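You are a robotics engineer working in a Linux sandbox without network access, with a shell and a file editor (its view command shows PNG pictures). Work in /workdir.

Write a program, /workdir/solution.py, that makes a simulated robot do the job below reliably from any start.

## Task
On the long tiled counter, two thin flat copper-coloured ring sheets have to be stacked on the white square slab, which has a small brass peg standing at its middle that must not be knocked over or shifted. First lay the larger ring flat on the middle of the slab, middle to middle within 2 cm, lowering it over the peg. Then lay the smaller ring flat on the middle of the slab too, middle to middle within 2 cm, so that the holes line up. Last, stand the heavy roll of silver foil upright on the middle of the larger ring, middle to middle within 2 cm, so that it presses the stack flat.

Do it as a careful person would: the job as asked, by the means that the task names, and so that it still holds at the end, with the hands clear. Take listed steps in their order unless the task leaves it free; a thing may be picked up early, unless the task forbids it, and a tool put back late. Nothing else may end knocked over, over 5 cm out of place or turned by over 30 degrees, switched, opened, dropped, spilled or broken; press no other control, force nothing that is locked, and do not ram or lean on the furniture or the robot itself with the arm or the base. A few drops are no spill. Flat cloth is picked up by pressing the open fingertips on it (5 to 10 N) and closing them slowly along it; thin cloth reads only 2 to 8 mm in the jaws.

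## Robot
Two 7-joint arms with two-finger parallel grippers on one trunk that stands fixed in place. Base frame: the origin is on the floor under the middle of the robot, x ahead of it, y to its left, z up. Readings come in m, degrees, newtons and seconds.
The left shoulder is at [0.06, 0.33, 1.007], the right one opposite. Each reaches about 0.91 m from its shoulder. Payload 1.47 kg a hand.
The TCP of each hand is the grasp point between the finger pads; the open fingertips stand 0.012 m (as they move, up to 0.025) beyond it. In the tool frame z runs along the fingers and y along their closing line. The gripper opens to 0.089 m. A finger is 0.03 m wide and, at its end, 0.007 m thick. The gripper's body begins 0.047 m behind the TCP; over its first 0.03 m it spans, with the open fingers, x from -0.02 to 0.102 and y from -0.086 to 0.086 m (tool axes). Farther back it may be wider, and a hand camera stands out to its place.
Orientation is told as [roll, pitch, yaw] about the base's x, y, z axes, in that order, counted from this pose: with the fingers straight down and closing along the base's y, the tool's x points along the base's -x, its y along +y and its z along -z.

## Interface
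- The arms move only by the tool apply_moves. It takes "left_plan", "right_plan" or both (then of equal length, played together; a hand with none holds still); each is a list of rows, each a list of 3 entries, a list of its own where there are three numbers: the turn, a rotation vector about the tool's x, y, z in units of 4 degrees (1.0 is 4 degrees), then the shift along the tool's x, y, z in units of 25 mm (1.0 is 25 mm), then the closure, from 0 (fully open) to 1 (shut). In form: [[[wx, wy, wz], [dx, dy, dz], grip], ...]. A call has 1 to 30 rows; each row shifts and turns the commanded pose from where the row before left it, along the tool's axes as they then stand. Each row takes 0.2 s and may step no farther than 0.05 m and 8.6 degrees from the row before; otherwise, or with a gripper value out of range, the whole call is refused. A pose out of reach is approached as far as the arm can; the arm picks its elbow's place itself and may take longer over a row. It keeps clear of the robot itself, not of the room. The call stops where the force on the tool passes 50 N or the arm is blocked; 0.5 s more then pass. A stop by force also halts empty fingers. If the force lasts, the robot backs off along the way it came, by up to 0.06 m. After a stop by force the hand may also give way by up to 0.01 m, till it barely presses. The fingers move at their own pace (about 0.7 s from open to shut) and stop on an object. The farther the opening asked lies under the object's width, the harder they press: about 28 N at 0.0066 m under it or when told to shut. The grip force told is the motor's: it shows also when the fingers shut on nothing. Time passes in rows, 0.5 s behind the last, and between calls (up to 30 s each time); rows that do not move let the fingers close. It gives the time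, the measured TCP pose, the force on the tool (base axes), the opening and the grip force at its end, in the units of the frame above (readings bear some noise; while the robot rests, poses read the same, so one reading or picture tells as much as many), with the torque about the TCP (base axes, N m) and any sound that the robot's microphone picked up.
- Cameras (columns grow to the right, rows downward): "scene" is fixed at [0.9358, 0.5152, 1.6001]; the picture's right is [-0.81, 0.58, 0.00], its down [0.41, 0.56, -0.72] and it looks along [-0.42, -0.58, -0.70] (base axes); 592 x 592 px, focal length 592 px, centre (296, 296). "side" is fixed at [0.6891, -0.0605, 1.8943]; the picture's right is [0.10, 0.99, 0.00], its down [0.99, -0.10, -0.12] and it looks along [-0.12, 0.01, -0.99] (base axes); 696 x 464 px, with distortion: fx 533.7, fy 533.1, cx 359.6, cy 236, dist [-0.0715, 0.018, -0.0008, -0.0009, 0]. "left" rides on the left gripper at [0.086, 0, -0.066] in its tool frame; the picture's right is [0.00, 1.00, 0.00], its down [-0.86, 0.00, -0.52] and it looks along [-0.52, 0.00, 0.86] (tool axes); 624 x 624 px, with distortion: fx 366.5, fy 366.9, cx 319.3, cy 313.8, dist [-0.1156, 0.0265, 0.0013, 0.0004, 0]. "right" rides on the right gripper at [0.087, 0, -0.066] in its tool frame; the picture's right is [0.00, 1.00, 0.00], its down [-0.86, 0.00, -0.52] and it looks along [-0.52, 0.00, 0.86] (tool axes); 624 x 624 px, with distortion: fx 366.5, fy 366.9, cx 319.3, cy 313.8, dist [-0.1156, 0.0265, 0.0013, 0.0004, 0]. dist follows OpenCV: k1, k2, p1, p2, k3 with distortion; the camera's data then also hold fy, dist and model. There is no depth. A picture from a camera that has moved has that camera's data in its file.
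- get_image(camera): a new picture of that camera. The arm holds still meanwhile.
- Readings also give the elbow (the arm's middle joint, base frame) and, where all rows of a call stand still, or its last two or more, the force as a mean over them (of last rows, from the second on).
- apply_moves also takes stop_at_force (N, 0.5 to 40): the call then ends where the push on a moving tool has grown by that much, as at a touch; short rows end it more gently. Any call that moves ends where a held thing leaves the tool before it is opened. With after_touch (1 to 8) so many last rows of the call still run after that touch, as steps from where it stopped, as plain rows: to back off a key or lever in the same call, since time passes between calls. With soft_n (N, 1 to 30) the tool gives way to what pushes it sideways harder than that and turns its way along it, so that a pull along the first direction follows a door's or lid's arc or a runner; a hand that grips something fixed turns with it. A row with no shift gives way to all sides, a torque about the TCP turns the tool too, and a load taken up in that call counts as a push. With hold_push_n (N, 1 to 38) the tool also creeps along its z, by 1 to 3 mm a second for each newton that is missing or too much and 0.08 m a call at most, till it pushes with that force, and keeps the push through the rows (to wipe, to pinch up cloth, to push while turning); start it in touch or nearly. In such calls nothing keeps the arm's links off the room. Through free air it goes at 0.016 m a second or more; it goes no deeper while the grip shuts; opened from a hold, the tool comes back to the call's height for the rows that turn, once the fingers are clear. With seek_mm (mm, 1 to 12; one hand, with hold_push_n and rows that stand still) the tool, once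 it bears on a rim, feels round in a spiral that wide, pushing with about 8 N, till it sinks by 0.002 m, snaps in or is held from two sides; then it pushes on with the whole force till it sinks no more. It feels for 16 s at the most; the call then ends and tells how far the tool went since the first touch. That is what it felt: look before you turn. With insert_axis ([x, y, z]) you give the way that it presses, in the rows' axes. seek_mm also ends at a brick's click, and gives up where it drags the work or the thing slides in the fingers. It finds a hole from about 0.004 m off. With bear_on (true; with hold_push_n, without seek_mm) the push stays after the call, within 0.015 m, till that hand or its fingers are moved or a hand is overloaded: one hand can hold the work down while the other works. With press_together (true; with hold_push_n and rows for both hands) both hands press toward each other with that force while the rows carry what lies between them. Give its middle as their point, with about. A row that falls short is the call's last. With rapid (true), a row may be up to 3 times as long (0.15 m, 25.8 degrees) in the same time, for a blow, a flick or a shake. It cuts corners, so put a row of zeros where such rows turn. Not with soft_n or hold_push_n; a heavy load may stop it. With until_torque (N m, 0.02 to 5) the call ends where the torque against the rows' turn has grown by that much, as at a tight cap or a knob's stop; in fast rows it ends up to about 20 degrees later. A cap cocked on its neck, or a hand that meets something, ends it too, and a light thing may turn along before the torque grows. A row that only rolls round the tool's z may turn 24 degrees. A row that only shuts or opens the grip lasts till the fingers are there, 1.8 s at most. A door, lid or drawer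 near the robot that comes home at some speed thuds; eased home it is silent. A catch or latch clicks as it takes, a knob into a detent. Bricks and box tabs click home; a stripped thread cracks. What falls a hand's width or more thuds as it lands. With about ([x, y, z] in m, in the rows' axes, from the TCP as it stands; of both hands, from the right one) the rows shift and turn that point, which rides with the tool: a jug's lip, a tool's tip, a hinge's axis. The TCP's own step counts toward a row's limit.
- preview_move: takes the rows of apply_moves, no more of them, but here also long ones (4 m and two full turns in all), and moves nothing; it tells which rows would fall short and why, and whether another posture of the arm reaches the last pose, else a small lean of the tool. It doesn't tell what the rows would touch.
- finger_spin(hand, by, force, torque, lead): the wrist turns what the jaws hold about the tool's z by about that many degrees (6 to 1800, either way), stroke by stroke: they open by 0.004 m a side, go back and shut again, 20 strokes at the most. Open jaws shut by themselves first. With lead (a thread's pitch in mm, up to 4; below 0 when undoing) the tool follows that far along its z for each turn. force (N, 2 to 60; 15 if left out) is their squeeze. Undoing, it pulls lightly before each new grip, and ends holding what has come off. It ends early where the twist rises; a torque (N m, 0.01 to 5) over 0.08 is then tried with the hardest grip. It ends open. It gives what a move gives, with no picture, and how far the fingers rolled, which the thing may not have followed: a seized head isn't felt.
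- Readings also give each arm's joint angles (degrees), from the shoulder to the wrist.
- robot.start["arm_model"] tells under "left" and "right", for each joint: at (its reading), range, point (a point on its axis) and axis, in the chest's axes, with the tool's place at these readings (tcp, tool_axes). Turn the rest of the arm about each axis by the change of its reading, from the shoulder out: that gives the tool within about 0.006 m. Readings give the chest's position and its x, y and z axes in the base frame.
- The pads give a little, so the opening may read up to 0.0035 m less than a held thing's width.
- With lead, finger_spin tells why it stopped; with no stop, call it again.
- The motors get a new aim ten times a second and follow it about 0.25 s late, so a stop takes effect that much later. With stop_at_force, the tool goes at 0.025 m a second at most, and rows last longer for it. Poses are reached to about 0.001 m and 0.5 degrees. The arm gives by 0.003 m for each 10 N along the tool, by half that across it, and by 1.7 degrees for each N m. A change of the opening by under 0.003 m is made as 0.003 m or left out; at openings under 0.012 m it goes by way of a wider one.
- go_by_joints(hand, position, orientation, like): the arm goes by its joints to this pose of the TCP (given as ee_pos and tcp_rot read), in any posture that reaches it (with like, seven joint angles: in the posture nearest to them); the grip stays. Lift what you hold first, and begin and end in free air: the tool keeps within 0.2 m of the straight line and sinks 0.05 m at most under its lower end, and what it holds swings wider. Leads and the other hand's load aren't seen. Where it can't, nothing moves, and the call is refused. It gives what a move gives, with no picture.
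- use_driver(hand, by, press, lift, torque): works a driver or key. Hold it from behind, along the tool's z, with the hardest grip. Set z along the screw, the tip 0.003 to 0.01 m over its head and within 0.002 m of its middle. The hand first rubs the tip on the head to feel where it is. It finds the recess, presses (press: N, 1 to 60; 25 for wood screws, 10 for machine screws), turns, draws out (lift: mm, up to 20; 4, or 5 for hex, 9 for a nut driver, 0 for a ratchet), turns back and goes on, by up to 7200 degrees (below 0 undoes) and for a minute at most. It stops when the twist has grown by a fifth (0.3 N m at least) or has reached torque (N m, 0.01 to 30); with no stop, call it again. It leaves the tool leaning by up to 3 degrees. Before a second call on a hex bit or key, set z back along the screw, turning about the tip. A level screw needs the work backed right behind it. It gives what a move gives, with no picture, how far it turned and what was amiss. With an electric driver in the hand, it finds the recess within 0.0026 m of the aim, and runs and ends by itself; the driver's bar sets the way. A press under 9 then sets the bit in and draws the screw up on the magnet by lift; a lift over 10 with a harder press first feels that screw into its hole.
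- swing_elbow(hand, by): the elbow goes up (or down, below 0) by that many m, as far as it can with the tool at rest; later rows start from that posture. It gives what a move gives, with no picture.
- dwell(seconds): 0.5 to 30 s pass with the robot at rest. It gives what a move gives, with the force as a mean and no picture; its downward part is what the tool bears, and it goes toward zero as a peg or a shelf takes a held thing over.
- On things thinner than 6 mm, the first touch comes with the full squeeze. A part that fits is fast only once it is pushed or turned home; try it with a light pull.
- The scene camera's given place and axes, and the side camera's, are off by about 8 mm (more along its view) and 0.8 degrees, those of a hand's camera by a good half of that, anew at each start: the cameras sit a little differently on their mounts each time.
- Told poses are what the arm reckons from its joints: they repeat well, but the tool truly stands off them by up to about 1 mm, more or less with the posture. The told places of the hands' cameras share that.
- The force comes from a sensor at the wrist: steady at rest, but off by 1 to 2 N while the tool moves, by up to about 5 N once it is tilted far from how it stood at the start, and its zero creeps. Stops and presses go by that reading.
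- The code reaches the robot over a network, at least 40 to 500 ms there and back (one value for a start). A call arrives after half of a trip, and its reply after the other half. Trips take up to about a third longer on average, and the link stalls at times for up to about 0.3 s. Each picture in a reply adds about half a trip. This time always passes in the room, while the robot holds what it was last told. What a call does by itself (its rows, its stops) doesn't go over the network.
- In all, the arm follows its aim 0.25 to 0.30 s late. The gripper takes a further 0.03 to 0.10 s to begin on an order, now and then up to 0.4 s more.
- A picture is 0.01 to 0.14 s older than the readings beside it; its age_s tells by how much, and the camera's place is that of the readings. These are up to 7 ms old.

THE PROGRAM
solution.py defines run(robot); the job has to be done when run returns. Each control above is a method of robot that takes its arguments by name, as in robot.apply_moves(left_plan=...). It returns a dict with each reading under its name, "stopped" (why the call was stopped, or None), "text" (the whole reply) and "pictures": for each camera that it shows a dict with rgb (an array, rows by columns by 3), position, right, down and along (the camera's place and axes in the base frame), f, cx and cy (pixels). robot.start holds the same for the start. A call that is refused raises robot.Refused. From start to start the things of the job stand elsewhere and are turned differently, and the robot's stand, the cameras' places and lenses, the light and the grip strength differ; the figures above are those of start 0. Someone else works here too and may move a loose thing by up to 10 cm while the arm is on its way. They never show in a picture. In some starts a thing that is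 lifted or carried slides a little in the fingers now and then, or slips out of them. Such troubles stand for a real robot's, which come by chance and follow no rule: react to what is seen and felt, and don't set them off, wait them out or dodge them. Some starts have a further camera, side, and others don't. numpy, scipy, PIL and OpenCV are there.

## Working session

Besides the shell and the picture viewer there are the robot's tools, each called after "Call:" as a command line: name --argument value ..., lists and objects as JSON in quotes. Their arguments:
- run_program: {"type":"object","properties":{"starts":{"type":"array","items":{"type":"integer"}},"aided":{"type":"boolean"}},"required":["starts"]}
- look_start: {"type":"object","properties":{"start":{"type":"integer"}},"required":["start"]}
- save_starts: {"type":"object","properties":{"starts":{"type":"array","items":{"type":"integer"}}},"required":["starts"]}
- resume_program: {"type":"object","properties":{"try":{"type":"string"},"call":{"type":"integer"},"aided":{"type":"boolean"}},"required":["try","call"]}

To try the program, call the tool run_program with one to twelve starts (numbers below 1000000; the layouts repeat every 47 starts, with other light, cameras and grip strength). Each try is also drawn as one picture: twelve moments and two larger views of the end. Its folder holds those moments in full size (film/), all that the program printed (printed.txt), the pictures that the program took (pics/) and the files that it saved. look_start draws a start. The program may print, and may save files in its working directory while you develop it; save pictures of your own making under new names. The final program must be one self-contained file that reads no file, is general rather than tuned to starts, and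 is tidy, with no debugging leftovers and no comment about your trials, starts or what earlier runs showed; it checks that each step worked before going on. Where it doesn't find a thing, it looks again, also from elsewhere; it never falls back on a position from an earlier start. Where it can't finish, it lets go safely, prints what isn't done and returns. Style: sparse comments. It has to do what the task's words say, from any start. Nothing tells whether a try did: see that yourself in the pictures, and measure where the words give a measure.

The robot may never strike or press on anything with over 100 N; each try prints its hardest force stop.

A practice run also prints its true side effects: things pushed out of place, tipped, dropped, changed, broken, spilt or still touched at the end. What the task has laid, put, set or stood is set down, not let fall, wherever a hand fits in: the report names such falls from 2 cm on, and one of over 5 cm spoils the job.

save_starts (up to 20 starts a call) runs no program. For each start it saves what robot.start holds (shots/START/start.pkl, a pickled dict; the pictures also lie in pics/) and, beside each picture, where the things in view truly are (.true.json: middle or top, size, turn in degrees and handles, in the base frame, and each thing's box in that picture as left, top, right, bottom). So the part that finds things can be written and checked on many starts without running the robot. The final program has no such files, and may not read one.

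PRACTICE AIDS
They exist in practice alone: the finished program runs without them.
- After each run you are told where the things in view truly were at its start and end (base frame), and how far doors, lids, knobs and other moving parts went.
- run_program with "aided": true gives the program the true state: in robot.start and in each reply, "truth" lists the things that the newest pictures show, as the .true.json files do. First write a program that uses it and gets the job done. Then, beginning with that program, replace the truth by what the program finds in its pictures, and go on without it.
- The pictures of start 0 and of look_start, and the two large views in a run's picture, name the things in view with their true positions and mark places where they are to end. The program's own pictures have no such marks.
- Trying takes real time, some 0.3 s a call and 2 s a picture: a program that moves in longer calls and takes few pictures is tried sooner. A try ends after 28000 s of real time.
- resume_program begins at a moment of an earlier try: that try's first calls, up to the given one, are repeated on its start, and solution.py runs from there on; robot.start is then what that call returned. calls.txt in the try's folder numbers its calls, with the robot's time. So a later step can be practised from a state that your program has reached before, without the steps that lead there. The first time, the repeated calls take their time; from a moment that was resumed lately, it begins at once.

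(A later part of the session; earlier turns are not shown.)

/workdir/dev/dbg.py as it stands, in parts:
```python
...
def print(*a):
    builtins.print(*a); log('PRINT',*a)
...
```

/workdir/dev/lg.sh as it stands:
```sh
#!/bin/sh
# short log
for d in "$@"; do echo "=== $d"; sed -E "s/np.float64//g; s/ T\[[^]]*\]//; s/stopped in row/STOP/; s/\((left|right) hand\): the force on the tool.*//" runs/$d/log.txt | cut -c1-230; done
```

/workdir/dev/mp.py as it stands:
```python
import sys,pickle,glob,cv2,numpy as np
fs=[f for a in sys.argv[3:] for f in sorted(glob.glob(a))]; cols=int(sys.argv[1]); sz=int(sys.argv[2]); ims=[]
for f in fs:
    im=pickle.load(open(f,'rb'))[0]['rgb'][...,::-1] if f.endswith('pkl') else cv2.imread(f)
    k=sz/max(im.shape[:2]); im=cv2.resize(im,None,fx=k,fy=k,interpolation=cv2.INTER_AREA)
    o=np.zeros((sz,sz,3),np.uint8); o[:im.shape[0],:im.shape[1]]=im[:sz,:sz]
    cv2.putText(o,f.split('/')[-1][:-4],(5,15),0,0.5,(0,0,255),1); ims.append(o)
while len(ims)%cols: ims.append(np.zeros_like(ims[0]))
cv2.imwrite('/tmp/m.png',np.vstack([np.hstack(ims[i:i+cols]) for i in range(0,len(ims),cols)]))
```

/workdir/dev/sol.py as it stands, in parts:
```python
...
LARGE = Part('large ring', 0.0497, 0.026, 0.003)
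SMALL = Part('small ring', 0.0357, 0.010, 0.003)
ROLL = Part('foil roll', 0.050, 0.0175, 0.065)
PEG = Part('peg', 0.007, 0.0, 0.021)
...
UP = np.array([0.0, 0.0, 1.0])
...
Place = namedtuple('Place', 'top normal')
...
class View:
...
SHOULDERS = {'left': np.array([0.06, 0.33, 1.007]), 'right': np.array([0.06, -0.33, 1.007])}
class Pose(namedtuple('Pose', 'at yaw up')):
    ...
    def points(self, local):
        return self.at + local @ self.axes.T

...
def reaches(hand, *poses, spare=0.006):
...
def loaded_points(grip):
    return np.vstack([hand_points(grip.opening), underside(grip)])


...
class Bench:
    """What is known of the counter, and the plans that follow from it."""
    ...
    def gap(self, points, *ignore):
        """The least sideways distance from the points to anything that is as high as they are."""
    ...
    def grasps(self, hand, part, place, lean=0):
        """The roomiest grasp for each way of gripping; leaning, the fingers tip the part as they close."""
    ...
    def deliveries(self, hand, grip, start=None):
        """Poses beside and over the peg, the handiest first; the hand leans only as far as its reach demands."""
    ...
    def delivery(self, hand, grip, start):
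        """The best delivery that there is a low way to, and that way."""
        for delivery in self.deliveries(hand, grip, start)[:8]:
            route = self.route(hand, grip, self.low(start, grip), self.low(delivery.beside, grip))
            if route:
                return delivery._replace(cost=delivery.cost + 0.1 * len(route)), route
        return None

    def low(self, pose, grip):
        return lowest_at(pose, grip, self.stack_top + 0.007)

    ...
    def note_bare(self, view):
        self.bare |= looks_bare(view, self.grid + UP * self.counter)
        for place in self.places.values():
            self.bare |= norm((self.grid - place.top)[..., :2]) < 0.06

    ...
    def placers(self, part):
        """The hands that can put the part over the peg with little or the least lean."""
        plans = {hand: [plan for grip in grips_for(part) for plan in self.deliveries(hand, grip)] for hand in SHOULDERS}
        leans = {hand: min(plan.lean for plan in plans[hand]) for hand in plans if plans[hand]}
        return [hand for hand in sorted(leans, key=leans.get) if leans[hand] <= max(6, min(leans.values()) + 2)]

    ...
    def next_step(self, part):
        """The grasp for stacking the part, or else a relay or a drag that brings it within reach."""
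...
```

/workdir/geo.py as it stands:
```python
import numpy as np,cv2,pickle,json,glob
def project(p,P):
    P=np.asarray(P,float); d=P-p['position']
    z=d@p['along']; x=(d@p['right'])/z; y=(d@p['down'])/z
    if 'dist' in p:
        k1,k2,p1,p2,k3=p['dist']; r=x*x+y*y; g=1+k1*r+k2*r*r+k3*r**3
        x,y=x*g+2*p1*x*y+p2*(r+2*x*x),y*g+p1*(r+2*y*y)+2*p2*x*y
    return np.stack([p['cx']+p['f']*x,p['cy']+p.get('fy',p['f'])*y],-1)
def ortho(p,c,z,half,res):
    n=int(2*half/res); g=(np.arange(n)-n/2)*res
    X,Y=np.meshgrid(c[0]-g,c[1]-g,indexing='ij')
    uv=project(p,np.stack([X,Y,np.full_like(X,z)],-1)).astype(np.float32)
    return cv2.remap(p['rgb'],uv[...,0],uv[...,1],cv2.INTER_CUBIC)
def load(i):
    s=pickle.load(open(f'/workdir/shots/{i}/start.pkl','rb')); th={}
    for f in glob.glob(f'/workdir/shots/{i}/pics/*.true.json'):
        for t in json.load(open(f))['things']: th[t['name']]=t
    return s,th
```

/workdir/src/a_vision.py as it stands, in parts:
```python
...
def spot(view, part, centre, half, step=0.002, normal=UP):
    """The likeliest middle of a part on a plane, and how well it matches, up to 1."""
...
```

```bash
cd /workdir && sh dev/lg.sh 017_start22 | tail -n +28; sh dev/lg.sh 017_start4 | sed -n '1,8p;30,48p'
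```

```text
   #19 t39.1 l n1 g p[582.3, 68.1, 953.9] r[0.2, 0.0, 63.9] F[0.2, -0.5, -1.1] w0.0255 21.2 
   #20 t43.2 l n20 g3 p[582.4, 68.1, 926.7] r[0.2, 0.0, 63.9] F[0.7, -0.2, -0.2] w0.0255 21.3 STOP 16 
lower True -0.2 lean 0
   #21 t44.6 l n1 g p[582.3, 68.1, 926.7] r[0.2, 0.0, 63.7] F[0.1, -0.1, -0.2] w0.0315 0.1 
   #22 t46.1 l n3 g p[581.9, 67.0, 941.5] r[0.1, 0.0, 63.6] F[0.2, 0.1, 0.0] w0.0315 0.1 
   #23 t47.9 l n4 g p[582.3, 68.2, 1014.7] r[0.2, 0.0, 63.6] F[0.2, -0.3, 0.0] w0.0315 0.1 
   #24 t49.3 l n2 g p[629.7, 67.9, 1014.6] r[0.1, 0.0, 63.5] F[0.3, -0.1, -0.2] w0.0883 0.1 
   #25 pic 4 left {'large': ([0.613, 0.053, 0.903], 0)}
STACKED large ring [-7.5, 4.1, -18.0]
STEP small ring ('Grasp', 'right', [470.3, -127.7, 905.8], -139, 0, '') 0.2s
   #26 t54.7 l n14 g p[359.7, 493.5, 1170.9] r[-0.1, 0.0, 88.7] F[0.2, -0.2, -0.1] w0.0883 0.1 
   #27 t58.4 r n10 g p[455.0, -140.9, 1015.1] r[0.1, 0.0, -138.8] F[0.0, 0.2, -0.1] w0.0888 0.0 
   #28 pic 5 right 
peg False [620.6, 49.7, 923.0] err [0.6, -0.3, 0.5]
measure small ring ([465.4, -130.0, 893.2], (0.0), 'err [-1.6, -1.0, 0.7]')
STEP small ring ('Grasp', 'right', [465.4, -130.0, 905.9], -139, 0, '') 0.2s
   #29 t61.1 r n1 g p[450.5, -142.3, 1015.7] r[0.1, 0.0, -138.8] F[-0.1, 0.1, 0.1] w0.0789 0.1 
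   #30 t66.0 r n20 g8 p[464.7, -129.3, 919.1] r[0.1, -0.1, -138.7] F[-0.2, 0.0, 0.2] w0.0789 0.1 
   #31 pic 6 right {'small': ([0.541, -0.18, 0.891], 0)}
measure small ring None
measure small ring ([538.9, -181.4, 892.5], (0.0), 'err [-2.1, -1.4, -0.0]')
PRINT small ring: it has been moved
   #32 t68.2 r n3 g p[465.5, -129.4, 933.3] r[0.1, 0.0, -138.8] F[-0.1, 0.2, 0.0] w0.0789 0.0 
   #33 t70.1 r n5 g p[465.3, -129.6, 1014.6] r[0.1, 0.0, -138.8] F[0.1, 0.2, 0.2] w0.0789 0.0 
STEP small ring ('Grasp', 'right', [538.9, -181.4, 905.3], -118, 0, '') 0.1s
   #34 t71.7 r n3 g p[529.6, -198.8, 1015.0] r[-0.1, -0.1, -117.5] F[-0.1, 0.3, 0.5] w0.0888 0.1 
   #35 pic 7 right 
peg False [620.6, 49.7, 923.2] err [0.6, -0.3, 0.7]
measure small ring ([539.0, -180.6, 893.1], (0.0), 'err [-2.0, -0.6, 0.6]')
STEP small ring ('Grasp', 'right', [539.0, -180.6, 905.9], -118, 0, '') 0.1s
   #36 t74.0 r n1 g p[529.6, -197.9, 1015.1] r[0.0, -0.2, -117.7] F[0.0, 0.4, 0.3] w0.0789 0.1 
   #37 t79.0 r n20 g8 p[539.2, -180.2, 918.8] r[-0.1, -0.2, -117.6] F[0.1, 0.1, 0.0] w0.0789 0.0 
   #38 pic 8 right 
measure small ring ([539.1, -181.3, 892.4], (0.0), 'err [-1.9, -1.3, -0.1]')
   #39 t80.7 r n1 g p[539.4, -181.1, 919.0] r[0.0, -0.2, -117.7] F[0.0, 0.1, 0.0] w0.0789 0.1 
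   #40 pic 9 scene 
   #41 t84.0 r n9 g3 p[539.6, -181.1, 905.4] r[-0.1, -0.2, -117.7] F[0.2, 0.2, 0.9] w0.0789 0.0 STOP 9 
   #42 t85.0 r n1 g p[539.1, -181.0, 905.5] r[-0.1, -0.1, -117.7] F[-0.3, -0.2, 2.5] w0.0789 0.7 
   #43 t87.2 r n1 g p[539.1, -180.7, 907.8] r[0.0, 0.0, -117.7] F[-2.0, -0.7, 6.3] w0.072 20.4 
   #44 t88.7 r n3 g p[538.1, -181.1, 930.2] r[-0.1, 0.0, -117.7] F[-0.1, 0.1, -0.5] w0.072 20.6 
   #45 t91.9 r n11 g p[595.0, -2.1, 946.3] r[0.2, 0.0, -116.0] F[0.0, 0.0, -0.7] w0.072 19.9 
   #46 pic 10 right {'small': ([0.595, -0.001, 0.931], 0)}
held [0.4, -0.9, 14.2] [-0. -0. -1.] err [-0.6, -0.3, -0.4]
peg True [619.1, 48.6, 923.1] err [-0.9, -1.4, 0.6]
   #47 t93.7 r n1 g p[593.9, -4.0, 946.7] r[0.2, 0.0, -116.1] F[-0.3, 0.0, -0.3] w0.072 20.8 
   #48 t95.6 r n5 g p[620.3, 48.3, 946.6] r[0.3, 0.1, -116.1] F[0.2, 0.3, 0.0] w0.072 20.2 
   #49 t99.4 r n18 g3 p[619.8, 48.0, 923.5] r[0.2, 0.0, -116.1] F[-0.2, 0.1, 0.5] w0.0715 18.8 STOP 15 
lower True 0.5 lean 0
   #50 t100.8 r n1 g p[619.8, 48.0, 923.4] r[0.2, 0.0, -116.0] F[-0.2, 0.2, 0.2] w0.0775 0.0 
   #51 t102.3 r n3 g p[619.7, 48.0, 937.6] r[0.2, 0.1, -116.1] F[-0.3, 0.0, -0.1] w0.0775 0.0 
   #52 t104.1 r n4 g p[614.2, 44.3, 1014.2] r[1.6, 2.6, -116.0] F[-0.6, 0.4, 0.4] w0.0775 0.0 
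   #53 t105.2 r n1 g p[610.5, 30.5, 1015.0] r[0.1, 0.2, -116.0] F[-0.1, 0.3, 0.1] w0.0888 0.0 
   #54 pic 11 right {'small': ([0.62, 0.05, 0.906], 0)}
peg True [618.6, 47.3, 923.1] err [-1.4, -2.7, 0.6]
STACKED small ring [0.0, 0.0, -15.0]
STEP foil roll ('Grasp', 'right', [474.2, -287.3, 942.1], -84, 0, '') 0.2s
   #55 t108.6 r n9 g p[508.2, -304.3, 1040.0] r[-0.2, 0.2, -83.9] F[-0.2, -0.3, -0.3] w0.0888 0.1 
   #56 pic 12 right 
measure foil roll ([504.8, -282.2, 955.1], (0.0), 'err [-1.2, -1.2, 0.6]')
STEP foil roll ('Grasp', 'right', [473.0, -285.6, 942.1], -84, 0, '') 0.2s
   #57 t110.5 r n1 g p[506.8, -301.5, 1040.3] r[-0.2, 0.1, -83.9] F[0.0, 0.2, 0.4] w0.0568 0.0 
   #58 t114.2 r n14 g8 p[472.6, -285.4, 986.9] r[-0.2, 0.1, -83.9] F[-0.4, 0.1, 0.4] w0.0568 0.0 
   #59 pic 13 right 
measure foil roll ([505.1, -282.5, 955.1], (0.0), 'err [-0.9, -1.5, 0.6]')
   #60 t116.0 r n1 g p[472.9, -286.8, 987.3] r[-0.2, 0.1, -84.0] F[-0.2, 0.3, 0.4] w0.0568 0.0 
   #61 t117.1 r n1 g p[473.7, -285.2, 987.2] r[-0.2, 0.1, -84.0] F[-0.1, 0.0, 0.1] w0.0568 0.1 
   #62 t118.2 r n1 g p[473.1, -286.6, 987.2] r[-0.2, 0.1, -84.0] F[0.0, 0.1, 0.1] w0.0568 0.0 
   #63 t121.5 r n12 g6 p[473.4, -286.8, 942.1] r[-0.2, 0.1, -84.0] F[-0.2, 0.2, 0.4] w0.0568 0.0 
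   #64 t129.0 r n6 g p[473.4, -286.6, 942.6] r[-0.1, 0.2, -83.7] F[1.0, 0.7, 1.2] w0.0368 20.2 
   #65 t130.1 r n1 g p[473.0, -286.7, 942.6] r[0.0, 0.2, -83.7] F[-1.5, -0.2, 2.2] w0.0368 20.4 
   #66 t131.6 r n3 g p[472.7, -286.4, 966.7] r[-0.6, 0.1, -83.7] F[-0.2, 0.1, -9.7] w0.0368 21.0 
   #67 t135.9 r n16 g p[591.0, -27.3, 979.8] r[0.1, 0.0, -85.9] F[-0.3, 0.1, -9.4] w0.0368 20.5 
   #68 pic 14 right {'foil ': ([0.623, -0.022, 0.96], 0)}
held [3.1, 30.9, -14.2] [-0.  0. -1.] err [-1.4, 0.0, 1.5]
peg True [619.4, 48.2, 923.1] err [-0.6, -1.8, 0.6]
   #69 t137.8 r n1 g p[594.6, -27.8, 981.1] r[0.0, 0.0, -85.9] F[-0.2, -0.2, -8.8] w0.0368 20.6 
   #70 t140.6 r n6 g p[589.1, 42.4, 980.6] r[0.0, 0.0, -85.9] F[-0.5, 0.1, -9.3] w0.0368 20.3 
   #71 t143.7 r n12 g7 p[589.2, 42.3, 960.9] r[0.4, 0.2, -85.9] F[-0.1, 0.3, -6.6] w0.0368 20.7 STOP 11 
lower True 2.0 lean 0
   #72 t146.8 r n4 g p[588.7, 42.1, 959.7] r[-0.3, 0.2, -85.9] F[-0.1, 0.2, 0.0] w0.0564 0.0 
   #73 t149.3 r n8 g p[589.1, 42.3, 1005.0] r[-0.3, 0.2, -85.9] F[-0.3, 0.3, -0.4] w0.0564 0.1 
   #74 t150.7 r n2 g p[612.5, 23.6, 1056.4] r[5.0, 3.2, -85.8] F[-0.8, 0.2, 0.7] w0.0883 0.0 
   #75 pic 15 right {'foil ': ([0.62, 0.046, 0.94], 0)}
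STACKED foil roll [0.5, -4.2, 50.0]
   #76 t155.2 r n15 g p[359.6, -495.8, 1169.3] r[0.1, 0.3, -88.8] F[-0.4, 0.4, -0.5] w0.0883 0.0 
PRINT Both rings and the roll are stacked over the peg.
=== 017_start4
   #1 t6.0 r n12 g p[360.2, -494.2, 1170.9] r[-0.2, -0.1, -89.0] F[0.1, 0.4, -0.2] w0.0887 0.0 
   #2 t11.4 l n22 g p[702.5, 133.9, 1010.6] r[0.1, 5.9, 163.0] F[0.1, 0.0, 0.2] w0.0887 0.0 
   #3 pic 0 left {'large': ([0.584, 0.33, 0.891], 0), 'ointm': ([0.73, 0.126, 0.896], 0), 'small': ([0.542, -0.101, 0.891], 0), 'foil ': ([0.597, -0.238, 0.922], 0), 'brass': ([0.73, 0.126, 0.912], 0), 'woode': ([1.015, 0.126, 0.9
peg True [730.8, 126.5, 921.3] err [0.8, 0.5, -1.2]
survey 0.8883132107285364 0 {'large ring': ([582.3, 328.3, 891.3], 'err [-1.7, -1.7, -1.2]'), 'small ring': ([542.3, -103.7, 891.3], 'err [0.3, -2.7, -1.2]'), 'foil roll': ([598.0, -240.0, 953.3], 'err [1.0, -2.0, -1.2]'), 'peg': 
STEP large ring ('Grasp', 'left', [546.3, 328.4, 912.0], -270, 0, '') 0.2s
   #4 t14.7 l n10 g p[581.7, 347.9, 1013.0] r[-0.2, 0.0, 89.6] F[0.0, -0.8, 0.1] w0.0887 0.1 
   #20 t41.9 l n3 g p[687.0, 129.1, 941.3] r[-0.2, -0.1, 88.3] F[0.3, 0.2, -0.1] w0.0331 0.0 
   #21 t43.6 l n4 g p[686.4, 129.4, 1015.1] r[-0.2, -0.1, 88.3] F[0.1, 0.1, 0.1] w0.0331 0.1 
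   #22 t44.7 l n1 g p[720.4, 149.9, 1014.7] r[-5.8, 1.7, 87.8] F[0.2, 0.1, -0.3] w0.0887 0.0 
   #23 pic 4 left {'large': ([0.723, 0.126, 0.903], 0)}
STACKED large ring [-7.2, 0.0, -18.0]
STEP small ring ('Grasp', 'left', [542.3, -103.7, 906.2], -297, 0, '') 0.1s
   #24 t47.5 l n8 g p[551.8, -85.9, 1015.5] r[-0.2, 0.0, 63.0] F[0.5, 0.3, 0.1] w0.0887 0.1 
   #25 pic 5 left 
peg True [730.1, 124.8, 923.5] err [0.1, -1.2, 1.0]
measure small ring ([542.2, -102.1, 893.3], (0.0), 'err [0.2, -1.1, 0.8]')
STEP small ring None 0.1s
PRINT small ring: no hand can get at it
STEP small ring None 0.1s
   #26 t51.8 l n16 g p[359.9, 495.2, 1170.7] r[-0.1, 0.0, 88.6] F[0.3, -0.1, 0.0] w0.0887 0.0 
   #27 t55.0 r n12 g p[524.5, -110.8, 1015.2] r[0.0, -0.5, -154.9] F[-0.1, 0.3, 0.7] w0.0887 0.2 
   #28 pic 6 right 
peg False [730.1, 124.8, 923.3] err [0.1, -1.2, 0.8]
measure small ring ([543.0, -99.5, 892.2], (0.0), 'err [1.0, 1.5, -0.3]')
STEP small ring None 0.1s
```

```bash
cd /workdir && sh dev/lg.sh 017_start9 | tail -n +30; cat dev/p1.py
```

```text
   #20 t39.2 l n3 g p[635.9, 197.6, 940.7] r[-0.1, 0.0, 93.6] F[-0.6, -0.3, -0.3] w0.034 0.0 
   #21 t40.6 l n4 g p[636.1, 198.0, 1014.3] r[-0.1, 0.0, 93.6] F[-0.2, -0.2, 0.1] w0.034 0.1 
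   #22 t41.6 l n2 g p[679.8, 221.8, 1015.9] r[-0.2, -0.2, 93.2] F[-0.1, -0.8, -0.2] w0.0888 0.1 
   #23 pic 4 left {'large': ([0.672, 0.201, 0.903], 0)}
STACKED large ring [-8.3, -0.0, -18.0]
STEP small ring ('Drag', 'left', [714.6, 24.5, 917.7], -207, 25, [669.6, 42.0, 917.7]) 0.2s
   #24 t44.8 l n9 g p[670.8, 18.7, 1012.7] r[0.0, 6.2, 153.1] F[-0.5, -0.3, 0.2] w0.0888 0.1 
   #25 pic 5 left 
peg True [679.7, 204.4, 922.9] err [-0.3, 2.4, 0.4]
measure small ring ([699.3, 6.8, 892.7], (0.0), 'err [0.3, 0.8, 0.2]')
STEP small ring ('Drag', 'left', [713.6, 27.0, 917.5], -207, 25, [669.5, 41.8, 917.5]) 0.2s
   #26 t46.5 l n1 g p[670.4, 21.1, 1012.1] r[0.1, 6.1, 153.0] F[-0.1, 0.2, -0.2] w0.0416 0.1 
   #27 t51.0 l n19 g8 p[713.8, 27.2, 931.3] r[0.0, 25.0, 153.2] F[-0.6, 0.1, -0.1] w0.0416 0.0 
   #28 pic 6 left 
measure small ring ([699.7, 6.7, 892.9], (0.0), 'err [0.7, 0.7, 0.4]')
   #29 t52.0 l n1 g p[714.1, 27.5, 931.8] r[0.1, 25.0, 153.2] F[-0.6, -0.5, -0.1] w0.0416 0.1 
   #30 pic 7 scene 
   #31 t54.8 l n10 g2.5 p[714.1, 27.6, 917.3] r[0.0, 25.0, 153.2] F[-0.7, -0.1, 0.9] w0.0416 0.0 STOP 10 
   #32 t55.6 l n1 g p[714.1, 27.5, 918.2] r[0.1, 25.0, 153.2] F[-0.5, -0.2, 0.0] w0.0416 0.0 
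   #33 t58.2 l n10 g12 p[669.2, 42.1, 920.0] r[0.2, 25.2, 153.3] F[1.0, -0.9, 2.6] w0.042 0.2 
   #34 t59.5 l n3 g p[671.0, 41.7, 932.4] r[0.0, 25.1, 153.2] F[-0.7, -0.5, -0.2] w0.0416 0.0 
STEP small ring ('Grasp', 'left', [654.8, 21.2, 905.6], -207, 0, '') 0.1s
   #35 t61.2 l n5 g p[664.9, 44.1, 1013.1] r[-0.4, 5.9, 153.2] F[-0.8, -0.1, 0.2] w0.0416 0.1 
   #36 t62.6 l n1 g p[637.1, 30.4, 1014.7] r[0.0, 0.0, 152.5] F[-0.6, -0.3, -0.1] w0.0888 0.1 
   #37 pic 8 left {'small': ([0.666, 0.017, 0.891], 0)}
peg True [679.9, 204.0, 922.7] err [-0.1, 2.0, 0.2]
measure small ring ([665.9, 18.1, 892.4], (0.0), 'err [-0.1, 1.1, -0.1]')
STEP small ring ('Grasp', 'left', [665.9, 18.1, 905.2], -207, 0, '') 0.1s
   #38 t64.3 l n1 g p[642.0, 29.8, 1013.5] r[-0.3, 2.8, 152.9] F[-0.4, -0.1, 0.1] w0.0788 0.1 
   #39 t68.9 l n20 g8 p[665.9, 17.8, 919.1] r[0.0, 0.1, 152.9] F[-0.6, 0.0, 0.1] w0.0788 0.1 
   #40 pic 9 left 
measure small ring ([666.1, 18.1, 892.4], (0.0), 'err [0.1, 1.1, -0.1]')
   #41 t69.9 l n1 g p[666.0, 17.9, 919.1] r[0.0, 0.1, 152.9] F[-0.7, -0.2, 0.3] w0.0788 0.1 
   #42 pic 10 scene 
   #43 t72.6 l n9 g3 p[666.2, 17.9, 905.4] r[0.0, 0.1, 152.9] F[-0.9, -0.2, 0.7] w0.0792 0.4 STOP 9 
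   #44 t73.4 l n1 g p[666.4, 18.1, 905.4] r[0.0, 0.1, 152.9] F[-0.3, -0.1, 2.0] w0.0792 0.7 
   #45 t75.2 l n1 g p[666.5, 17.6, 908.2] r[0.1, 0.0, 152.8] F[-1.9, 0.9, 6.2] w0.0708 22.9 
   #46 t76.4 l n3 g p[666.2, 18.4, 929.9] r[0.1, -0.1, 152.8] F[-0.6, 0.0, -0.5] w0.0708 22.2 
   #47 t80.4 l n17 g p[654.1, 152.2, 946.1] r[0.0, -0.1, -116.3] F[-0.6, 0.2, -0.8] w0.0708 22.9 
   #48 pic 11 left {'small': ([0.654, 0.151, 0.93], 0)}
held [1.0, -0.2, 15.0] [-0. -0. -1.] err [0.4, 2.2, -0.4]
peg True [680.1, 203.2, 922.4] err [0.1, 1.2, -0.1]
   #49 t81.5 l n1 g p[654.5, 150.8, 946.1] r[0.0, -0.1, -116.4] F[-0.7, 0.1, -0.5] w0.0708 22.7 
   #50 t83.2 l n5 g p[679.7, 201.3, 946.4] r[0.1, -0.1, -116.5] F[-0.6, -0.5, -1.0] w0.0708 23.0 
   #51 t84.0 l n1 g p[680.7, 203.0, 946.1] r[0.1, -0.1, -116.4] F[-0.3, -0.1, -0.7] w0.0708 22.4 
   #52 t84.8 l n1 g p[678.9, 202.6, 945.9] r[0.1, -0.1, -116.4] F[-0.5, -0.2, -0.8] w0.0708 22.7 
   #53 t88.2 l n18 g3 p[679.0, 202.4, 922.9] r[0.0, -0.1, -116.4] F[-0.5, -0.3, 0.2] w0.0708 22.4 STOP 14 
lower True 0.3 lean 0
   #54 t89.2 l n1 g p[679.0, 202.4, 922.9] r[0.0, -0.1, -116.4] F[-0.7, -0.3, -0.1] w0.0768 0.0 
   #55 t90.4 l n3 g p[678.9, 202.6, 937.0] r[0.0, -0.1, -116.4] F[-0.3, 0.1, -0.3] w0.0768 0.0 
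   #56 t91.8 l n4 g p[679.2, 202.4, 1014.7] r[0.1, -0.1, -116.4] F[-0.5, 0.0, -0.2] w0.0768 0.1 
   #57 t93.1 l n1 g p[671.3, 185.4, 1014.5] r[0.0, -0.1, -116.5] F[-0.8, -0.4, -0.1] w0.0888 0.0 
   #58 pic 12 left {'small': ([0.679, 0.201, 0.906], 0)}
peg True [679.5, 201.0, 922.4] err [-0.5, -1.0, -0.1]
STACKED small ring [0.0, 0.0, -15.0]
STEP foil roll ('Grasp', 'left', [468.8, 9.7, 941.4], -128, 0, '') 0.2s
   #59 t96.5 l n8 g p[481.8, -25.6, 1039.1] r[0.1, -0.1, -128.0] F[-0.5, 0.2, -0.1] w0.0888 0.0 
   #60 pic 13 left 
measure foil roll ([488.5, -5.6, 954.4], (0.0), 'err [0.5, 0.4, -0.1]')
STEP foil roll ('Grasp', 'left', [463.3, 14.1, 941.4], -128, 0, '') 0.2s
   #61 t99.1 l n1 g p[476.8, -21.5, 1039.1] r[0.1, -0.1, -128.0] F[-0.8, -0.1, 0.1] w0.0568 0.1 
   #62 t102.5 l n14 g8 p[462.9, 13.9, 986.6] r[0.1, -0.1, -128.0] F[-0.7, -0.4, 0.0] w0.0568 0.1 
   #63 pic 14 left 
measure foil roll ([488.5, -6.0, 954.4], (0.0), 'err [0.5, -0.0, -0.1]')
   #64 t103.6 l n1 g p[462.9, 13.9, 986.7] r[0.1, -0.1, -128.0] F[-0.5, -0.1, 0.2] w0.0568 0.0 
   #65 t106.6 l n12 g6 p[463.6, 13.8, 941.1] r[0.1, -0.1, -127.9] F[-0.5, -0.1, 0.4] w0.0568 0.0 
   #66 t109.6 l n6 g p[463.3, 13.7, 941.0] r[0.1, 0.0, -127.8] F[1.2, 1.8, 0.2] w0.0368 23.3 
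   #67 t110.5 l n1 g p[463.2, 13.6, 941.0] r[0.1, 0.0, -127.8] F[0.8, 0.3, 0.3] w0.0368 22.8 
   #68 t111.7 l n3 g p[462.2, 13.6, 965.1] r[-0.5, -0.1, -127.9] F[-0.9, 0.1, -9.3] w0.0368 22.9 
   #69 t114.8 l n12 g p[619.2, 152.0, 980.1] r[0.0, 0.0, -116.7] F[-0.3, -0.1, -9.5] w0.0368 22.9 
   #70 pic 15 left {'foil ': ([0.647, 0.137, 0.961], 1)}
held [2.3, 30.4, -15.2] [ 0.  0. -1.] err [0.4, 3.4, 1.8]
peg True [681.0, 201.8, 922.4] err [1.0, -0.2, -0.1]
   #71 t116.0 l n1 g p[621.0, 148.4, 978.8] r[0.0, 0.0, -116.7] F[-1.0, 0.1, -9.5] w0.0368 23.1 
   #72 t118.2 l n7 g p[653.6, 212.9, 977.9] r[-0.1, -0.1, -116.7] F[-0.2, 0.2, -8.9] w0.0368 22.6 
   #73 t119.0 l n1 g p[652.7, 213.4, 979.9] r[0.1, 0.0, -116.7] F[-0.5, -0.3, -8.9] w0.0368 22.8 
   #74 t119.8 l n1 g p[652.7, 213.9, 977.6] r[0.0, -0.1, -116.7] F[-0.3, 0.0, -9.2] w0.0368 22.6 
   #75 t122.3 l n11 g7 p[652.9, 213.3, 959.0] r[0.5, -0.1, -116.8] F[-0.4, -0.3, -6.7] w0.0368 23.1 STOP 9 
lower True 1.8 lean 0
   #76 t123.9 l n4 g p[653.5, 213.5, 958.7] r[0.0, 0.2, -116.8] F[-0.6, -0.2, 0.1] w0.0572 0.1 
   #77 t126.1 l n8 g p[653.1, 213.5, 1004.3] r[0.0, 0.2, -116.8] F[-1.0, 0.0, 0.0] w0.0572 0.1 
   #78 t126.9 l n1 g p[652.8, 213.1, 1014.3] r[0.0, 0.1, -116.8] F[-0.4, 0.0, -0.1] w0.0572 0.0 
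   #79 t128.0 l n2 g p[672.0, 184.4, 1056.9] r[-0.1, 0.3, -116.7] F[-0.7, -0.1, 0.0] w0.0888 0.1 
   #80 pic 16 left {'foil ': ([0.681, 0.198, 0.94], 0)}
STACKED foil roll [-0.1, -4.1, 50.0]
   #81 t131.2 l n12 g p[359.1, 494.8, 1170.0] r[0.1, 0.2, -116.9] F[-0.7, -0.2, -0.2] w0.0888 0.0 
PRINT Both rings and the roll are stacked over the peg.
import sys,time; sys.path[:0]=['/workdir','/workdir/dev']
from sol import *
from geo import load
import multiprocessing as mp
NM={LARGE:'large bath ring',SMALL:'small bath ring',ROLL:'foil roll',PEG:'brass weight'}
ZT={LARGE:.893,SMALL:.893,ROLL:.955,PEG:.923}
def one(a):
    st,seed=a
    s,th=load(st); b=Bench(); b.counter=0.89
    b.places={p:Place(at_height(th[NM[p]]['centre'],ZT[p]),UP) for p in NM}
    for c in('scene','left','right'): b.note_bare(View(s['pictures'][c]))
    rng=np.random.default_rng(st*100+seed); line=f'{st:2d}/{seed} '; t0=time.time(); bad=False
    for part in PARTS:
        if seed:
            for _ in range(100):
                q=b.places[part].top+heading(rng.uniform(0,360))*rng.uniform(0.04,0.1)
                if b.gap(at_height(q,0.89)+circle(24)*part.outer,part)>0.01 and q[0]>0.47 and min(norm(flat(q-x)) for x in SHOULDERS.values())<0.88:
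                    b.places[part]=Place(q,UP); break
        line+='| '+part.name[0].upper()+': '
        for k in range(4):
            step=b.next_step(part)
            if step is None: line+='NONE '+str(b.places[part].top.round(2))+str(b.places[ROLL].top.round(2)); bad=True; break
            if isinstance(step,Drag):
                d=step; way=d.end.at-d.pose.at; line+=f'drag{d.hand[0]}({tilt_of(d.pose.up):.0f},{norm(way)*100:.0f}cm) '
                b.places[part]=Place(b.places[part].top+way-unit(way)*(0.014 if part is LARGE else 0.005),UP)
            elif isinstance(step,Relay):
                g,pose=step,step.end; q=pose.points(g.grip.top); line+=f'relay{g.hand[0]}({q[0]:.2f},{q[1]:.2f}) '; b.places[part]=Place(q,UP)
            else:
                g=step; d,r=b.delivery(g.hand,g.grip,g.pose)
                line+=f'{g.hand[0]} sp{azimuth(g.hand,b.places[part].top)-g.pose.yaw:.0f}'+(f' pl{tilt_of(g.pose.up):.0f}' if g.pose.up[2]<0.999 else '')+f' dy{d.over.yaw-g.pose.yaw:.0f}'+(f' LEAN{d.lean}' if d.lean else '')+(' NOROUTE' if r is None else ' via' if len(r)>1 else '')+' '
                bad|=r is None
                break
        b.stack.append(part); b.places[part]=Place(at_height(b.peg,b.stack_top),UP)
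    return ('BAD ' if bad else '')+line+f' {time.time()-t0:.0f}s'
if __name__=='__main__':
    seeds=eval(sys.argv[1])
    for l in mp.Pool(2).imap(one,[(st,k) for k in seeds for st in range(47)]): print(l,flush=True)
```

```bash
cd /workdir && cat > /tmp/q.py <<'E'
import sys,pickle; sys.path[:0]=['dev','.']
from sol import *
from geo import load
s,th=load(4); b=Bench(); b.counter=0.8903
P=lambda *a:Place(np.array(a),UP)
b.places={LARGE:P(.723,.126,.905),SMALL:P(.5422,-.1021,.8933),ROLL:P(.598,-.24,.955),PEG:P(.7301,.1248,.9235)}; b.stack=[LARGE]
for c in('scene','left','right'): b.note_bare(View(s['pictures'][c]))
print(b.placers(SMALL))
for h in SHOULDERS:
    g=b.grasps(h,SMALL,b.places[SMALL]); print(h,g)
    for x in g:
        ds=b.deliveries(h,x.grip,x.pose); print([(d.lean,round(d.over.yaw)) for d in ds]); print(b.delivery(h,x.grip,x.pose))
        sh=loaded_points(x.grip); st=b.low(x.pose,x.grip); print(reaches(h,st,spare=0.003), b.gap(st.points(sh),SMALL))
print(b.next_step(SMALL))
E
python3 /tmp/q.py;  python3 dev/p1.py '[0]' | grep BAD
```

```text
['left']
left [Grasp(cost=np.float64(-0.22672054346228002), hand='left', grip=Grip(part=Part(name='small ring', outer=0.0357, inner=0.01, height=0.003), opening=0.079, top=array([0.        , 0.        , 0.01276844]), normal=array([-0., -0., -1.])), pose=Pose(at=array([ 0.5422    , -0.1021    ,  0.90606844]), yaw=np.float64(-191.86355604442622), up=array([0., 0., 1.])))]
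[(2, -187), (2, -197), (2, -207)]
(Delivery(cost=np.float64(0.7462657425784124), lean=2, beside=Pose(at=array([0.67229875, 0.13202132, 0.94540783]), yaw=np.float64(-187.0257904626419), up=array([-0.03336996,  0.01021865,  0.99939083])), over=Pose(at=array([0.72956549, 0.12496368, 0.94540783]), yaw=np.float64(-187.0257904626419), up=array([-0.03336996,  0.01021865,  0.99939083]))), [Pose(at=array([0.67229875, 0.13202132, 0.9293    ]), yaw=np.float64(-187.0257904626419), up=array([-0.03336996,  0.01021865,  0.99939083]))])
True 0.041651413176495455
right [Grasp(cost=-0.255, hand='right', grip=Grip(part=Part(name='small ring', outer=0.0357, inner=0.01, height=0.003), opening=0.079, top=array([0.        , 0.        , 0.01276844]), normal=array([-0., -0., -1.])), pose=Pose(at=array([ 0.5422    , -0.1021    ,  0.90606844]), yaw=np.float64(-109.70338919487246), up=array([0., 0., 1.])))]
[(25, -136), (25, -146), (25, -156)]
(Delivery(cost=np.float64(1.8430814600312628), lean=25, beside=Pose(at=array([0.68208862, 0.08010519, 0.94781724]), yaw=np.float64(-135.8350785002952), up=array([-0.34968472, -0.23733266,  0.90630779])), over=Pose(at=array([0.72347899, 0.12030629, 0.94781724]), yaw=np.float64(-135.8350785002952), up=array([-0.34968472, -0.23733266,  0.90630779]))), [Pose(at=array([0.68208862, 0.08010519, 0.94162112]), yaw=np.float64(-135.8350785002952), up=array([-0.34968472, -0.23733266,  0.90630779]))])
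True 0.05237709448180451
Grasp(cost=np.float64(0.5195451991161324), hand='left', grip=Grip(part=Part(name='small ring', outer=0.0357, inner=0.01, height=0.003), opening=0.079, top=array([0.        , 0.        , 0.01276844]), normal=array([-0., -0., -1.])), pose=Pose(at=array([ 0.5422    , -0.1021    ,  0.90606844]), yaw=np.float64(-191.86355604442622), up=array([0., 0., 1.])))
```

```bash
cd /workdir && cat >> /tmp/q.py <<'E'
pic,_=pickle.load(open('runs/017_start4/p005_left.pkl','rb')); v=View(pic)
print(spot(v,ROLL,b.places[ROLL].top,(0.15,0.15)))
E
python3 /tmp/q.py | tail -1; grep survey runs/017_start4/log.txt; python3 dev/mp.py 3 620 'runs/017_start4/p00[456]*.pkl'
```

```text
(array([ 0.53 , -0.124,  0.955]), 0.6630860567092896)
survey 0.8883132107285364 0 {'large ring': ([582.3, 328.3, 891.3], 'err [-1.7, -1.7, -1.2]'), 'small ring': ([542.3, -103.7, 891.3], 'err [0.3, -2.7, -1.2]'), 'foil roll': ([598.0, -240.0, 953.3], 'err [1.0, -2.0, -1.2]'), 'peg': ([730.8, 126.5, 921.3], 'err [0.8, 0.5, -1.2]')} {'scene': [-1.0, 26.0, 0.0], 'side': [-2.0, 3.0, 0.0]} [[-0.0, 3.2, 1.9], [-1.3, -1.5, -2.0]] 3.2s
```

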